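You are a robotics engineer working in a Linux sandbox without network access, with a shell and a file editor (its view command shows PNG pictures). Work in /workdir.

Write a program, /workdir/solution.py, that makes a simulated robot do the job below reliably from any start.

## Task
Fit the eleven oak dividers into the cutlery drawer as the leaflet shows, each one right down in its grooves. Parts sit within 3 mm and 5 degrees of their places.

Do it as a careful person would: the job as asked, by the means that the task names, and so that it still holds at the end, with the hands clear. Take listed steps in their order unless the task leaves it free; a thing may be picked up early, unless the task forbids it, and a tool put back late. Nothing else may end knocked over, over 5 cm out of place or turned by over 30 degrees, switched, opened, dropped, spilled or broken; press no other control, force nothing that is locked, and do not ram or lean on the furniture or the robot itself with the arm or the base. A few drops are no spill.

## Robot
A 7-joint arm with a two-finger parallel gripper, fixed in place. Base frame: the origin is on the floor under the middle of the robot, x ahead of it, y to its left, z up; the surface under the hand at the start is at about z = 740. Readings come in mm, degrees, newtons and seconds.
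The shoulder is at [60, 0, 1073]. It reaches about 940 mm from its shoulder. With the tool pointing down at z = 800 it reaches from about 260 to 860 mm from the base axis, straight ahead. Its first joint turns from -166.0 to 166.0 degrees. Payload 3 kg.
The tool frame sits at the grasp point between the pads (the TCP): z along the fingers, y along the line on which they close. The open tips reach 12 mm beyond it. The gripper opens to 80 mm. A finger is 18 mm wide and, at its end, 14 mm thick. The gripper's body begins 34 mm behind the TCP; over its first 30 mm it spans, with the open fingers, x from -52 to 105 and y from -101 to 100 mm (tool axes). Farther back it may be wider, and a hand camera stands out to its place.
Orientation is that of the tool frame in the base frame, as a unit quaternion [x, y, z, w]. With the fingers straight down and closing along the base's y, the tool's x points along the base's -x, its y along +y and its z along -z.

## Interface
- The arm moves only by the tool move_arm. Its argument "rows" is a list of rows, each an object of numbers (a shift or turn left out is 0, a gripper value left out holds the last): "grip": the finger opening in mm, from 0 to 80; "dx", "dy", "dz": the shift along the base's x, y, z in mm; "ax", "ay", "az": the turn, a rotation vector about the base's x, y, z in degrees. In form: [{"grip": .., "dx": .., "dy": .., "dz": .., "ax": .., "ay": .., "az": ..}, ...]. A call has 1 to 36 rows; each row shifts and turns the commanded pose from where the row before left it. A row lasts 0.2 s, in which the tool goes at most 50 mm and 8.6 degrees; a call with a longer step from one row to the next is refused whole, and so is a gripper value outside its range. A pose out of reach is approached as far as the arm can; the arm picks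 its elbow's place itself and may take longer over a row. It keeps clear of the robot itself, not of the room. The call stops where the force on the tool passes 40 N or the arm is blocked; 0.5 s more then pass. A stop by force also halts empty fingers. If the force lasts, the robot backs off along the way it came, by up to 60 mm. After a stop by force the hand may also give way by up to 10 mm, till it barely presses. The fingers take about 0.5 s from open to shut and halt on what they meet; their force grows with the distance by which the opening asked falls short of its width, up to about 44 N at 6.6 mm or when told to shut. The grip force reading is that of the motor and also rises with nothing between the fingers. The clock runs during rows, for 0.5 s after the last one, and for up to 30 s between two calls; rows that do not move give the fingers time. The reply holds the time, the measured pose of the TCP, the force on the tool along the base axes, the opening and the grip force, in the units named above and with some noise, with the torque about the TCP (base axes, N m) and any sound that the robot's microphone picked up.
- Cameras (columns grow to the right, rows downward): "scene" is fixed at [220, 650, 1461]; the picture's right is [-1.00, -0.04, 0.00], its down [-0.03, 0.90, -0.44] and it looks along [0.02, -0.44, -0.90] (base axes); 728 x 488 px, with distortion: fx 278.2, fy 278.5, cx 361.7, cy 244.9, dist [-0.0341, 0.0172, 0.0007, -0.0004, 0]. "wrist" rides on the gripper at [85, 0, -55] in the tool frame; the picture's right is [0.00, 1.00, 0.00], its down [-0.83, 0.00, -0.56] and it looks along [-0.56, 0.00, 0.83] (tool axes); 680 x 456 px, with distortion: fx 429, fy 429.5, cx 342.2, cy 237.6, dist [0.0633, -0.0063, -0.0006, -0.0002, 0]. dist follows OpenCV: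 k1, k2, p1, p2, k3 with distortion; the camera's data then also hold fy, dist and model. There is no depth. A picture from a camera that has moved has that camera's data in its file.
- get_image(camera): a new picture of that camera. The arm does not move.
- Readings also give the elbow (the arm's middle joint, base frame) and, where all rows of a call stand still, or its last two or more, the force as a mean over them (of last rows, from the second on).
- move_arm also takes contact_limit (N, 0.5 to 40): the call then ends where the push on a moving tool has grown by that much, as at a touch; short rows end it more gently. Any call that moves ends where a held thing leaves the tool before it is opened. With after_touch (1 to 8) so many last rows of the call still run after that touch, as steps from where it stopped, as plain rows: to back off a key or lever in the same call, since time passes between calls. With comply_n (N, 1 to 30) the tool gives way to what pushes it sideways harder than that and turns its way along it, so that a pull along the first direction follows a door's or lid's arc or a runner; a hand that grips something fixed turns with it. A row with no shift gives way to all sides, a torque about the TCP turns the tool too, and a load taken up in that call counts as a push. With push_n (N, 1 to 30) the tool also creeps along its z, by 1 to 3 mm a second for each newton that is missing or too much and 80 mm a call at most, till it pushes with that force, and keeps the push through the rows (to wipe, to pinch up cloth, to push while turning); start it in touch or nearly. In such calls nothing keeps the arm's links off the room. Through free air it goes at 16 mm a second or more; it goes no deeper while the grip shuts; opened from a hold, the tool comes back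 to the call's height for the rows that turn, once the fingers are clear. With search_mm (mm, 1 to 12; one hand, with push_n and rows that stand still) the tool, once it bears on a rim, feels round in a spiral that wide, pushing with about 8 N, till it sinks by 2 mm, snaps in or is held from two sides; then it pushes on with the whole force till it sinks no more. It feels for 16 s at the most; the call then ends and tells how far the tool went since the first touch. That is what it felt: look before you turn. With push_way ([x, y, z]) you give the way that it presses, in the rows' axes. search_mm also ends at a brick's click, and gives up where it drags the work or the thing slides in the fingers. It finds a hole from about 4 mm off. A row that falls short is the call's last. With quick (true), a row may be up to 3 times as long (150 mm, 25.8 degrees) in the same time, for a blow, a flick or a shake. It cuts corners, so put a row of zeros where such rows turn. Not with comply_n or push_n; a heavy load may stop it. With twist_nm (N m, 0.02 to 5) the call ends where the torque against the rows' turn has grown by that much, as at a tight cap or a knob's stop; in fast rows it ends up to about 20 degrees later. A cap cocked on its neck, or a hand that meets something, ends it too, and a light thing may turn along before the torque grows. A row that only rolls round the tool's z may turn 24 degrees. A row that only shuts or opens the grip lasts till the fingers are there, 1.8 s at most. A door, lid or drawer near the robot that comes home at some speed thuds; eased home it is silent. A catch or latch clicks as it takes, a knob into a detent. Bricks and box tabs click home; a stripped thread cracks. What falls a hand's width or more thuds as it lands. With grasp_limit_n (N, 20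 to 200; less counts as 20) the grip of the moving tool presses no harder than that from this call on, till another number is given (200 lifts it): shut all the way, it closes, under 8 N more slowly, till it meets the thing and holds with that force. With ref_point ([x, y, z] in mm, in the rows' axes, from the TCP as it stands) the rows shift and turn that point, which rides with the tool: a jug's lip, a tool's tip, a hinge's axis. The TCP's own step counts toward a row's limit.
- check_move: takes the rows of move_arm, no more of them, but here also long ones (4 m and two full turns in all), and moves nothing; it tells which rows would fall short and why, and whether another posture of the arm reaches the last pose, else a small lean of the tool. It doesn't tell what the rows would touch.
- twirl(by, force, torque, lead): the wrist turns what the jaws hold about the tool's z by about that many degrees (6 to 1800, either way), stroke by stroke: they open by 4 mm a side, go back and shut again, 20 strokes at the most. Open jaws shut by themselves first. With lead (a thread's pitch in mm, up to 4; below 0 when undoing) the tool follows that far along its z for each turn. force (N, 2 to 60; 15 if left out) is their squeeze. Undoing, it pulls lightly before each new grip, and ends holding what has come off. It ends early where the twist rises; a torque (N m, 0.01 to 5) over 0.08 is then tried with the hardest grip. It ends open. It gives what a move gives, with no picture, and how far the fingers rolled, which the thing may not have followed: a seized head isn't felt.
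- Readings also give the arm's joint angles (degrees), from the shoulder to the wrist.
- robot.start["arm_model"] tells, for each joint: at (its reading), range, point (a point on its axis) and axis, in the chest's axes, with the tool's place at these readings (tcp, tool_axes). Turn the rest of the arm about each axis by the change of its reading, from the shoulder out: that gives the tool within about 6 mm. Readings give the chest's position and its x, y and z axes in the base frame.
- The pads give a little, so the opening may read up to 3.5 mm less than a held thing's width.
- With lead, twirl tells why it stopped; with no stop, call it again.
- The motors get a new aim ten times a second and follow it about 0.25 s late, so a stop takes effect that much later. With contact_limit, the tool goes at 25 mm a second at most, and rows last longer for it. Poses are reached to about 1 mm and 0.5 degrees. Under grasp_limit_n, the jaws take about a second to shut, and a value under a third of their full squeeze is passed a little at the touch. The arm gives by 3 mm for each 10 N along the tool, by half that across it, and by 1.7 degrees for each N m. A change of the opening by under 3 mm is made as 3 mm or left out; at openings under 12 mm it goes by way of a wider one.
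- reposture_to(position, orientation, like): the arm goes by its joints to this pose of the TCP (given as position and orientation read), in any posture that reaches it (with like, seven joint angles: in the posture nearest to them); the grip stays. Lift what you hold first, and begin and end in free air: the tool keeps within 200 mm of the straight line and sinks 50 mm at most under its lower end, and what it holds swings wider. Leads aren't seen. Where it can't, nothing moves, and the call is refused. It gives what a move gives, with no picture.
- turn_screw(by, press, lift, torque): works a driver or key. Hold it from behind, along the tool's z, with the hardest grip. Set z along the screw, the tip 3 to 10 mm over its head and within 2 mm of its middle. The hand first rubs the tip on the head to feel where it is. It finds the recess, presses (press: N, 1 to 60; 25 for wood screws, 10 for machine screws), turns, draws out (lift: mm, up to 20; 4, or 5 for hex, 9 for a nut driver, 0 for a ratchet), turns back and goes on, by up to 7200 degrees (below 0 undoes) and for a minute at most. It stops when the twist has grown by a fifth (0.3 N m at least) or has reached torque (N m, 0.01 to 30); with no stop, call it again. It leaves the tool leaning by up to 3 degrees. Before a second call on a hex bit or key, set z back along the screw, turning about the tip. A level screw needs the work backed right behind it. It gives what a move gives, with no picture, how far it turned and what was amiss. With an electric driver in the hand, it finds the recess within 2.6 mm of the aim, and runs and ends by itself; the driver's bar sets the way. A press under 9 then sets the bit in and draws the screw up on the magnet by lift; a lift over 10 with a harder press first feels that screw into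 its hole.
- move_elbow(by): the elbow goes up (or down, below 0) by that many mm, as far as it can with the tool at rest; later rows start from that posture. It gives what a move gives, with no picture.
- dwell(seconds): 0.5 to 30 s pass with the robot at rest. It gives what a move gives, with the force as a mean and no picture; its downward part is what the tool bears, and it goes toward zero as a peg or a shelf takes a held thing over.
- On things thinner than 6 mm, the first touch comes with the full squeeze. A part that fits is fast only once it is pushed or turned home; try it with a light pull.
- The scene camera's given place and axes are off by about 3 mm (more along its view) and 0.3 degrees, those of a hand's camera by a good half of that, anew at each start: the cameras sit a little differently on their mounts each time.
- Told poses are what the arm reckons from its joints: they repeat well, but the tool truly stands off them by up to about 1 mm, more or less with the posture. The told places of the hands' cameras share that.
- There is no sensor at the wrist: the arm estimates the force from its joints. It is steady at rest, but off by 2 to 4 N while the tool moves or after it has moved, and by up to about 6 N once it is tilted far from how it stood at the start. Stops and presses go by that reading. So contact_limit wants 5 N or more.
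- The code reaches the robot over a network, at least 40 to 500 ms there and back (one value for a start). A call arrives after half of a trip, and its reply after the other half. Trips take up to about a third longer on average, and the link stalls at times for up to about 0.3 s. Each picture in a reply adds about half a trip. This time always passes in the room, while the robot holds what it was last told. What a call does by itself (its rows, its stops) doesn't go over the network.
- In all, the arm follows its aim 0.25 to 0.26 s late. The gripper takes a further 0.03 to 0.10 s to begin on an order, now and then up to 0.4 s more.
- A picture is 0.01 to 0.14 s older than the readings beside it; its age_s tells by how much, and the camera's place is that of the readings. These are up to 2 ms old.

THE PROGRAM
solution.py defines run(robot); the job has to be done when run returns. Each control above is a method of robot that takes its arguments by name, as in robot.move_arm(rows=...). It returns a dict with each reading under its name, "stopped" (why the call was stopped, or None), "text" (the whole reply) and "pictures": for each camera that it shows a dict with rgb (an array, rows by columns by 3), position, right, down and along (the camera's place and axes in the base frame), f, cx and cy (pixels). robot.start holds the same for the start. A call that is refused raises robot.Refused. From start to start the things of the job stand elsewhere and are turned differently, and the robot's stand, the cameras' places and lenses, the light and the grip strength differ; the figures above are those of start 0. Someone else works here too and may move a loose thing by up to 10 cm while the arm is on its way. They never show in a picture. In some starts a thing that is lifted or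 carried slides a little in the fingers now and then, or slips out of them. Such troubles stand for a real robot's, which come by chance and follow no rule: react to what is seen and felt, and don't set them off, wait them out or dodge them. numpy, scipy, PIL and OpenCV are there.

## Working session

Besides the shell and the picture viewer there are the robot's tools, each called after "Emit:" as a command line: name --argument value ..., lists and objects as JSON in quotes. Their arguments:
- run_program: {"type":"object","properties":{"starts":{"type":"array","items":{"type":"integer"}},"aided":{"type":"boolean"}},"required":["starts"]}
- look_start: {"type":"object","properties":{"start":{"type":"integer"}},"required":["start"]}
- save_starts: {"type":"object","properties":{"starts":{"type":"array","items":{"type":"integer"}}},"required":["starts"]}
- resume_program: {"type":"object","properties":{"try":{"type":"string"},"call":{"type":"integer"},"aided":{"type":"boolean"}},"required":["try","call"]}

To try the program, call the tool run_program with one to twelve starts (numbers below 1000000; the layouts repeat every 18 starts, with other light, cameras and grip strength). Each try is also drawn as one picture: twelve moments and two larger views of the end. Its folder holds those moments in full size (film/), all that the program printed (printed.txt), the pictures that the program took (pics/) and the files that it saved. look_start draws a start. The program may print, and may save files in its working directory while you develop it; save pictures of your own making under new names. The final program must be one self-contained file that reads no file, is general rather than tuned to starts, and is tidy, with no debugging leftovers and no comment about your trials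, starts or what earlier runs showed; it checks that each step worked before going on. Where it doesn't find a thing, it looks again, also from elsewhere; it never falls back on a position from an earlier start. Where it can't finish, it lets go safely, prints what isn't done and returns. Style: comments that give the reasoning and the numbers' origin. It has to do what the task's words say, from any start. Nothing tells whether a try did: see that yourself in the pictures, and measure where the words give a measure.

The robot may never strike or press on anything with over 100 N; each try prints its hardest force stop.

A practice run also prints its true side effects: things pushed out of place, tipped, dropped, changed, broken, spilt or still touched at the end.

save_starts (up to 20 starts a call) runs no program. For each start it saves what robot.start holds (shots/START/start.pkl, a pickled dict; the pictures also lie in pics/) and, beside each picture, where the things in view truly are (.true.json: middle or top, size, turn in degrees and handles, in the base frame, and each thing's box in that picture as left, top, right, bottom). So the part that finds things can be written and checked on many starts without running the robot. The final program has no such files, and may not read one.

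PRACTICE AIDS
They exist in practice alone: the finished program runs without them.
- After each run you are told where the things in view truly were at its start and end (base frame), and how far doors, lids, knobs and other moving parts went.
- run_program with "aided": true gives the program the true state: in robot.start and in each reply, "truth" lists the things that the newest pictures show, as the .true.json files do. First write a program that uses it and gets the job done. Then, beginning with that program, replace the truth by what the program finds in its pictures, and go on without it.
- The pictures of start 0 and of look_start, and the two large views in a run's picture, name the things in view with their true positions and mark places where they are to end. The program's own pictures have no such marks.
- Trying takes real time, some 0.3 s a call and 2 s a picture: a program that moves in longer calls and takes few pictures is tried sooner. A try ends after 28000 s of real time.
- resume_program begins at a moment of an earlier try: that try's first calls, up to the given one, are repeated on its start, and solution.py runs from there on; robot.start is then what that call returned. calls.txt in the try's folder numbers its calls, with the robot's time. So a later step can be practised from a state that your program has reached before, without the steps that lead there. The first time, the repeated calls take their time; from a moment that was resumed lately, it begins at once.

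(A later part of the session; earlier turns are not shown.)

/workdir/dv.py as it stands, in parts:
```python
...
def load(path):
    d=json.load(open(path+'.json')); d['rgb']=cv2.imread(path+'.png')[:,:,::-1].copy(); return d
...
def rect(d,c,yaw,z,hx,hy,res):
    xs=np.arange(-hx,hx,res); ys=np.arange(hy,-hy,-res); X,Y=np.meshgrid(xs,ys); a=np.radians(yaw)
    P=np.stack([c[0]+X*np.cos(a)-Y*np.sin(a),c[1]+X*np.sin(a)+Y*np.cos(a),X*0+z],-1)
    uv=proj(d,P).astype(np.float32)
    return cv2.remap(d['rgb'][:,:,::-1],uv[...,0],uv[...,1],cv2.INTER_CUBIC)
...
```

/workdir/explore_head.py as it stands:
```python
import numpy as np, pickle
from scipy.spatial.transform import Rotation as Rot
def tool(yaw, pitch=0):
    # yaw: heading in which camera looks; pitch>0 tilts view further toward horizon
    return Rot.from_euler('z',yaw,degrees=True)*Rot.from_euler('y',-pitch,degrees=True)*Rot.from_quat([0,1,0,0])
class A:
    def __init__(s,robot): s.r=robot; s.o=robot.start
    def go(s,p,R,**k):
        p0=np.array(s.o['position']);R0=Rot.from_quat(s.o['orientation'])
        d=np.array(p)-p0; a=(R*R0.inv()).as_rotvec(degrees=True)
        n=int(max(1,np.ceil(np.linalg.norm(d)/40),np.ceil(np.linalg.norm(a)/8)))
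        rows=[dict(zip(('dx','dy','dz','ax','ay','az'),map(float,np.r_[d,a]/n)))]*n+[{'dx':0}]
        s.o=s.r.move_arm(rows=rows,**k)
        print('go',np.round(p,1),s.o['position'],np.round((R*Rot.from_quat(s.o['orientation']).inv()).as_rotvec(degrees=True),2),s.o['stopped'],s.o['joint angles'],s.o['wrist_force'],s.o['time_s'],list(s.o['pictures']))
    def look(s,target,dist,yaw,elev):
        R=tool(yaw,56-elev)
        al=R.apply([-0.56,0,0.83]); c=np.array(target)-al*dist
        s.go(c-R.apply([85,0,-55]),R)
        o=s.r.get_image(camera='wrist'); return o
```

```bash
cd /workdir; cat explore_head.py > solution.py; cat >> solution.py <<'E'
np.set_printoptions(precision=2,suppress=True,linewidth=200)
def run(robot):
    a=A(robot); log=[]
    P=np.array([415,408,860.]); R=tool(52)
    def show(tag,pic=False):
        o=a.o; s=''
        if pic:
            w=robot.get_image(camera='wrist')['pictures']['wrist']; C=np.array([w['right'],w['down'],w['along']]).T
            Rt=Rot.from_matrix(C)*Rot.from_euler('xyz',[-34.24,0,90],degrees=True).inv()
            s=f"cam {(Rt*R.inv()).as_rotvec(degrees=True)} {Rt.inv().apply(w['position']-np.array(o['position']))}"
        print(tag,np.array(o['position'])-P,(Rot.from_quat(o['orientation'])*R.inv()).as_rotvec(degrees=True),o['wrist_force'],o['moment'],o['time_s'],o['stopped'],s)
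    def mv(rows,**k): a.o=robot.move_arm(rows=rows,**k)
    a.go(P,R); show('arr',True)
    for i in range(4): mv([{'dx':0}]); show('zero',i%2)
    a.o=robot.dwell(seconds=2); show('dwell',True); print(a.o['text'])
    for i in range(8): mv([{'dx':0.25}]); show('dx.25')
    for i in range(8): mv([{'dx':-0.25}]); show('dx-.25')
    for i in range(6): mv([{'az':0.1}]); show('az.1',True)
    for i in range(6): mv([{'az':-0.1}]); show('az-.1',True)
    for i in range(5): mv([{'dz':-2}]); show('dz-2',True)
    for i in range(3): mv([{'dz':-10}]); show('dz-10',True)
    mv([{'grip':0}]); show('shut',True); print(a.o['text'])
    mv([{'dz':-40}]); show('dz-40')
    mv([{'dz':-2}]*15,contact_limit=6); show('touch'); print(a.o['text'])
    for i in range(2): mv([{'dx':0}]*3); show('zero')
    print(a.o['text'],list(a.o))
    for i in range(4): mv([{'dz':-1}]); show('dz-1')
    for i in range(2): mv([{'dx':0}]*3); show('zero')
    for i in range(6): mv([{'dz':1}]); show('dz+1')
    mv([{'dx':0}]*8,push_n=8); show('push'); print(a.o['text'])
    mv([{'dz':40}]*2)
    print(robot.check_move(rows=[{'dx':500,'dy':-340,'dz':-50},{'dx':30},{'az':170}]))
E
```

```text
(no output)
```

Emit:
run_program --starts '[7]' --aided true

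```text
start 7: the program ran to its end; ended at 79 s after 87 calls; force stops 0; side effects: none; picture: runs/005_start7/film.png
truly, at the start (base frame, mm): drawer carcass middle [400.0, 419.0, 792.0], turned -38.0 degrees; end liner middle [123.0, 733.0, 771.0], turned 31.0 degrees; end liner middle [174.0, 648.0, 771.0], turned 31.0 degrees; grooved divider middle [140.0, 705.0, 771.0], turned 31.0 degrees; three-slot divider middle [107.0, 762.0, 771.0], turned 31.0 degrees; three-slot divider middle [157.0, 677.0, 771.0], turned 31.0 degrees; two-slot divider middle [601.0, 157.0, 771.0], turned 66.0 degrees; two-slot divider middle [662.0, 131.0, 771.0], turned 66.0 degrees; two-slot divider middle [722.0, 104.0, 771.0], turned 66.0 degrees; plain divider middle [632.0, 144.0, 771.0], turned 66.0 degrees; plain divider middle [692.0, 117.0, 771.0], turned 66.0 degrees; plain divider middle [752.0, 91.0, 771.0], turned 66.0 degrees; slotted stand middle [140.0, 705.0, 749.0], turned -59.0 degrees
truly, at the end (base frame, mm): drawer carcass middle [400.0, 419.0, 792.0], turned -38.0 degrees; end liner middle [123.0, 733.0, 771.0], turned 31.0 degrees; end liner middle [174.0, 648.0, 771.0], turned 31.0 degrees; grooved divider middle [140.0, 705.0, 771.0], turned 31.0 degrees; three-slot divider middle [107.0, 762.0, 771.0], turned 31.0 degrees; three-slot divider middle [157.0, 677.0, 771.0], turned 31.0 degrees; two-slot divider middle [601.0, 157.0, 771.0], turned 66.0 degrees; two-slot divider middle [662.0, 131.0, 771.0], turned 66.0 degrees; two-slot divider middle [722.0, 104.0, 771.0], turned 66.0 degrees; plain divider middle [632.0, 144.0, 771.0], turned 66.0 degrees; plain divider middle [692.0, 117.0, 771.0], turned 66.0 degrees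; plain divider middle [752.0, 91.0, 771.0], turned 66.0 degrees; leaflet middle [598.0, 656.0, 873.0], turned -37.0 degrees; slotted stand middle [677.0, 124.0, 749.0], turned -24.0 degrees; slotted stand middle [140.0, 705.0, 749.0], turned -59.0 degrees
None, 'text': 'would fall short: row 1, 2, 3 (row 1: the arm is stretched; short by 70.0 mm and 0.0 degrees; no clear posture reaches the last pose from here)', 'would fall short': 'row 1, 2, 3 (row 1: the arm is stretched; short by 70.0 mm and 0.0 degrees; no clear posture reaches the last pose from here)', 'truth': [{'name': 'drawer carcass', 'centre': [400.0, 419.0, 792.0], 'size': [484.0, 276.0, 105.0], 'yaw': -38.0, 'tilt': 0, 'foot_top_z': [740.0, 845.0]}, {'name': 'end liner', 'centre': [123.0, 733.0, 771.0], 'size': [221.0, 12.0, 50.0], 'yaw': 31.0, 'tilt': 0, 'foot_top_z': [746.0, 796.0]}, {'name': 'end liner', 'centre': [174.0, 648.0, 771.0], 'size': [221.0, 12.0, 50.0], 'yaw': 31.0, 'tilt': 0, 'foot_top_z': [746.0, 796.0]}, {'name': 'grooved divider', 'centre': [140.0, 705.0, 771.0], 'size': [221.0, 12.0, 50.0], 'yaw': 31.0, 'tilt': 0, 'foot_top_z': [746.0, 796.0]}, {'name': 'three-slot divider', 'centre': [107.0, 762.0, 771.0], 'size': [221.0, 10.0, 50.0], 'yaw': 31.0, 'tilt': 0, 'foot_top_z': [746.0, 796.0]}, {'name': 'three-slot divider', 'centre': [157.0, 677.0, 771.0], 'size': [221.0, 10.0, 50.0], 'yaw': 31.0, 'tilt': 0, 'foot_top_z': [746.0, 796.0]}, {'name': 'two-slot divider', 'centre': [601.0, 157.0, 771.0], 'size': [163.0, 10.0, 50.0], 'yaw': 66.0, 'tilt': 0, 'foot_top_z': [746.0, 796.0]}, {'name': 'two-slot divider', 'centre': [662.0, 131.0, 771.0], 'size': [163.0, 10.0, 50.0], 'yaw': 66.0, 'tilt': 0, 'foot_top_z': [746.0, 796.0]}, {'name': 'two-slot divider', 'centre': [722.0, 104.0, 771.0], 'size':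 [163.0, 10.0, 50.0], 'yaw': 66.0, 'tilt': 0, 'foot_top_z': [746.0, 796.0]}, {'name': 'plain divider', 'centre': [632.0, 144.0, 771.0], 'size': [230.0, 10.0, 50.0], 'yaw': 66.0, 'tilt': 0, 'foot_top_z': [746.0, 796.0]}, {'name': 'plain divider', 'centre': [692.0, 117.0, 771.0], 'size': [230.0, 10.0, 50.0], 'yaw': 66.0, 'tilt': 0, 'foot_top_z': [746.0, 796.0]}, {'name': 'plain divider', 'centre': [752.0, 91.0, 771.0], 'size': [230.0, 10.0, 50.0], 'yaw': 66.0, 'tilt': 0, 'foot_top_z': [746.0, 796.0]}, {'name': 'leaflet', 'centre': [598.0, 656.0, 873.0], 'size': [420.0, 193.0, 265.0], 'yaw': -37.0, 'tilt': 0, 'foot_top_z': [740.0, 1005.0]}, {'name': 'slotted stand', 'centre': [677.0, 124.0, 749.0], 'size': [193.0, 132.0, 18.0], 'yaw': -24.0, 'tilt': 0, 'foot_top_z': [740.0, 758.0]}, {'name': 'slotted stand', 'centre': [140.0, 705.0, 749.0], 'size': [160.0, 132.0, 18.0], 'yaw': -59.0, 'tilt': 0, 'foot_top_z': [740.0, 758.0]}], 'pictures': {}}
```

```bash
cd /workdir; grep -v -e ^chest -e ^elbow -e ^joint runs/005*/printed.txt | head -75
```

```text
go [415. 408. 860.] [415.2, 407.4, 859.0] [-0.11 -0.31  0.2 ] None [36.4, 18.8, 12.1, 129.3, -6.7, 32.5, 1.7] [-1.3, 0.0, 1.1] 3.1 []
arr [ 0.2 -0.6 -1. ] [ 0.11  0.31 -0.2 ] [-1.3, 0.0, 1.1] [0.17, -0.21, 0.12] 3.1 None cam [ 0.12  0.15 -0.13] [ 84.86  -0.07 -53.9 ]
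zero [-0.3 -0.5 -0.8] [ 0.16  0.2  -0.2 ] [-1.1, 0.3, 1.4] [0.14, -0.18, 0.14] 4.5 None 
zero [-0.3 -0.5 -0.9] [ 0.16  0.2  -0.2 ] [-1.3, 0.3, 1.3] [0.13, -0.21, 0.14] 5.4 None cam [ 0.12  0.16 -0.15] [ 84.68  -0.32 -53.79]
zero [-0.3 -0.5 -0.9] [ 0.16  0.2  -0.2 ] [-1.3, 0.1, 1.2] [0.16, -0.21, 0.13] 6.8 None 
zero [-0.3 -0.5 -0.9] [ 0.16  0.2  -0.2 ] [-1.1, 0.1, 1.3] [0.15, -0.18, 0.14] 7.7 None cam [ 0.12  0.16 -0.15] [ 84.68  -0.32 -53.79]
dwell [-0.3 -0.5 -0.9] [ 0.16  0.2  -0.2 ] [-1.2, 0.3, 1.2] [0.15, -0.2, 0.14] 10.9 None cam [ 0.12  0.16 -0.15] [ 84.68  -0.32 -53.79]
time_s: 10.9
position: [414.7, 407.5, 859.1]
orientation: [-0.437, 0.9, 0.002, -0.001]
wrist_force: [-1.2, 0.3, 1.2]
mean force: [-1.09, 0.27, 1.26]
moment: [0.15, -0.2, 0.14]
width: 80.0
grasp_force: 0.1
dx.25 [-0.3 -0.5 -0.9] [ 0.16  0.2  -0.2 ] [-1.1, 0.0, 1.3] [0.19, -0.19, 0.14] 12.3 None 
dx.25 [-0.3 -0.5 -0.9] [ 0.16  0.2  -0.2 ] [-1.4, 0.2, 1.2] [0.15, -0.22, 0.13] 13.3 None 
dx.25 [-0.3 -0.5 -0.9] [ 0.16  0.2  -0.2 ] [-0.8, 0.4, 1.2] [0.14, -0.16, 0.13] 14.2 None 
dx.25 [ 0.9 -0.5 -1. ] [ 0.16  0.2  -0.2 ] [-0.6, -0.1, 1.9] [0.07, -0.16, 0.12] 15.2 None 
dx.25 [ 0.9 -0.4 -0.9] [ 0.16  0.2  -0.2 ] [-0.5, -0.3, 1.5] [0.09, -0.16, 0.12] 16.2 None 
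dx.25 [ 0.9 -0.4 -1. ] [ 0.16  0.2  -0.2 ] [-0.6, -0.1, 1.8] [0.09, -0.16, 0.12] 17.1 None 
dx.25 [ 0.9 -0.4 -1. ] [ 0.16  0.2  -0.2 ] [-0.6, -0.5, 1.7] [0.13, -0.15, 0.12] 18.1 None 
dx.25 [ 0.9 -0.4 -1. ] [ 0.16  0.2  -0.2 ] [-0.7, -0.3, 1.7] [0.1, -0.16, 0.13] 19.1 None 
dx-.25 [ 0.9 -0.5 -1. ] [ 0.16  0.2  -0.2 ] [-0.7, -0.1, 1.7] [0.08, -0.15, 0.12] 20.1 None 
dx-.25 [ 0.9 -0.5 -1. ] [ 0.16  0.2  -0.2 ] [-0.5, 0.0, 1.9] [0.08, -0.15, 0.12] 21.1 None 
dx-.25 [ 0.9 -0.5 -1. ] [ 0.16  0.2  -0.2 ] [-0.7, -0.2, 1.7] [0.1, -0.16, 0.12] 22.1 None 
dx-.25 [ 0.9 -0.5 -1. ] [ 0.16  0.2  -0.2 ] [-0.8, 0.0, 1.8] [0.07, -0.18, 0.12] 23.1 None 
dx-.25 [ 0.9 -0.5 -1. ] [ 0.16  0.2  -0.2 ] [-0.3, -0.3, 1.7] [0.1, -0.12, 0.11] 24.0 None 
dx-.25 [ 0.9 -0.5 -1. ] [ 0.16  0.2  -0.2 ] [-0.7, -0.2, 1.8] [0.1, -0.16, 0.11] 25.0 None 
dx-.25 [-0.3 -0.5 -0.8] [ 0.16  0.2  -0.2 ] [-0.2, 1.3, 1.0] [0.01, -0.06, 0.1] 25.9 None 
dx-.25 [-0.4 -0.6 -0.9] [ 0.16  0.2  -0.2 ] [0.0, 0.9, 1.0] [0.04, -0.03, 0.11] 26.9 None 
az.1 [-0.3 -0.6 -0.8] [ 0.16  0.2  -0.2 ] [0.1, 0.9, 0.9] [0.04, -0.04, 0.11] 27.8 None cam [ 0.12  0.17 -0.15] [ 84.6   -0.25 -53.69]
az.1 [-0.4 -0.5 -0.8] [0.16 0.2  0.31] [0.5, 0.2, 0.3] [0.15, 0.07, 0.05] 29.1 None cam [0.13 0.15 0.37] [ 84.83  -0.32 -53.92]
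az.1 [-0.4 -0.5 -0.8] [0.16 0.2  0.31] [0.5, 0.2, 0.1] [0.16, 0.07, 0.04] 30.5 None cam [0.13 0.15 0.35] [ 84.83  -0.34 -54.02]
az.1 [-0.4 -0.6 -0.8] [0.16 0.2  0.31] [0.4, -0.1, 0.0] [0.19, 0.05, 0.04] 31.9 None cam [0.13 0.15 0.36] [ 84.67  -0.21 -54.02]
az.1 [-0.4 -0.5 -0.8] [0.16 0.2  0.31] [0.4, 0.1, 0.5] [0.16, 0.05, 0.06] 33.2 None cam [0.13 0.15 0.36] [ 84.75  -0.27 -54.02]
az.1 [-0.4 -0.5 -0.8] [0.16 0.2  0.31] [0.5, 0.2, 0.3] [0.15, 0.06, 0.04] 34.6 None cam [0.13 0.15 0.36] [ 84.83  -0.33 -53.91]
az-.1 [-0.4 -0.6 -0.8] [0.16 0.2  0.31] [0.5, 0.0, 0.3] [0.17, 0.08, 0.04] 35.9 None cam [0.13 0.15 0.36] [ 84.67  -0.21 -54.02]
az-.1 [-0.4 -0.5 -0.8] [0.16 0.2  0.31] [0.7, 0.0, 0.2] [0.18, 0.1, 0.04] 37.3 None cam [0.13 0.15 0.36] [ 84.83  -0.33 -53.91]
az-.1 [-0.4 -0.6 -0.8] [0.16 0.2  0.31] [0.4, 0.1, 0.3] [0.17, 0.05, 0.05] 38.7 None cam [0.13 0.15 0.36] [ 84.67  -0.21 -54.02]
az-.1 [-0.4 -0.5 -0.8] [0.16 0.2  0.31] [0.5, 0.4, 0.2] [0.13, 0.06, 0.04] 40.0 None cam [0.13 0.15 0.36] [ 84.83  -0.33 -54.01]
az-.1 [-0.4 -0.5 -0.8] [0.16 0.2  0.31] [0.7, 0.1, 0.2] [0.16, 0.08, 0.04] 41.3 None cam [0.13 0.15 0.36] [ 84.83  -0.34 -54.02]
az-.1 [-0.4 -0.6 -0.8] [0.16 0.2  0.31] [0.8, 0.2, 0.2] [0.14, 0.08, 0.05] 42.6 None cam [0.13 0.15 0.36] [ 84.75  -0.27 -54.02]
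dz-2 [-0.6 -0.4 -3.1] [0.16 0.2  0.31] [-0.4, 0.1, 0.9] [0.14, 0.01, 0.08] 44.0 None cam [0.12 0.14 0.35] [ 84.51  -0.62 -54.01]
dz-2 [-0.5 -0.4 -4.2] [0.16 0.2  0.31] [-0.8, 1.0, 0.7] [-0.03, -0.04, 0.12] 45.4 None cam [0.12 0.16 0.35] [ 84.63  -0.3  -53.69]
dz-2 [-0.5 -0.5 -6.4] [0.16 0.2  0.31] [0.3, 0.5, 2.2] [0.0, 0.05, 0.1] 46.7 None cam [0.11 0.17 0.37] [ 84.72  -0.33 -54.08]
dz-2 [-0.5 -0.4 -8.3] [0.16 0.2  0.31] [-1.2, 0.3, 1.8] [0.0, -0.17, 0.09] 48.0 None cam [0.11 0.17 0.36] [ 84.76  -0.12 -54.08]
dz-2 [ -0.4  -0.3 -10.2] [0.16 0.2  0.31] [-1.3, -0.8, 1.8] [0.06, -0.13, 0.12] 49.4 None cam [0.12 0.16 0.34] [ 84.85  -0.36 -53.99]
dz-10 [ -0.6  -0.2 -20.8] [0.16 0.2  0.21] [-0.5, -0.3, 1.9] [0.21, -0.2, 0.18] 50.7 None cam [0.12 0.17 0.35] [ 84.88  -0.63 -53.89]
dz-10 [ -0.3  -0.3 -30.6] [ 0.05  0.15 -0.2 ] [-0.9, 1.3, 1.0] [0.04, -0.22, 0.11] 52.3 None cam [ 0.13  0.15 -0.13] [ 84.74  -0.36 -53.81]
dz-10 [ -0.5  -0.2 -40.6] [ 0.05  0.15 -0.2 ] [-0.5, 0.2, 2.6] [0.05, -0.02, 0.01] 53.7 None cam [ 0.1   0.15 -0.13] [ 84.78  -0.51 -53.88]
shut [ -0.5  -0.3 -40.7] [ 0.05  0.15 -0.2 ] [-0.1, 0.5, 2.5] [0.02, 0.01, 0.0] 55.6 None cam [ 0.11  0.15 -0.14] [ 84.63  -0.54 -54.  ]
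time_s: 55.6
position: [414.5, 407.7, 819.3]
orientation: [-0.437, 0.9, 0.001, -0.001]
wrist_force: [-0.1, 0.5, 2.5]
mean force: [-0.41, 0.3, 2.57]
moment: [0.02, 0.01, 0.0]
width: 0.0
grasp_force: 24.7
dz-40 [  0.   -0.1 -80.3] [ 0.05  0.15 -0.2 ] [-1.0, -0.5, 0.6] [0.14, 0.05, -0.03] 57.0 None 
touch [ -0.2  -0.6 -95.6] [ 0.05  0.15 -0.2 ] [0.6, 1.2, 1.9] [0.03, 0.18, 0.02] 59.7 stopped in row 10: the force on the tool changed by as much as was asked; the commanded pose now lies on the row's line, as far along as the tool got 
time_s: 59.7
position: [414.8, 407.4, 764.4]
orientation: [-0.437, 0.9, 0.001, -0.001]
wrist_force: [0.6, 1.2, 1.9]
moment: [0.03, 0.18, 0.02]
width: 0.0
grasp_force: 25.6
stopped in row 10: the force on the tool changed by as much as was asked; the commanded pose now lies on the row's line, as far along as the tool got
zero [ -0.2  -0.7 -95.6] [ 0.05  0.15 -0.2 ] [0.7, 1.4, 1.8] [0.02, 0.21, 0.03] 61.1 None 
zero [ -0.2  -0.7 -95.6] [ 0.05  0.15 -0.2 ] [0.8, 1.3, 1.6] [0.03, 0.22, 0.02] 62.5 None 
time_s: 62.5
position: [414.8, 407.3, 764.4]
orientation: [-0.437, 0.9, 0.001, -0.001]
```

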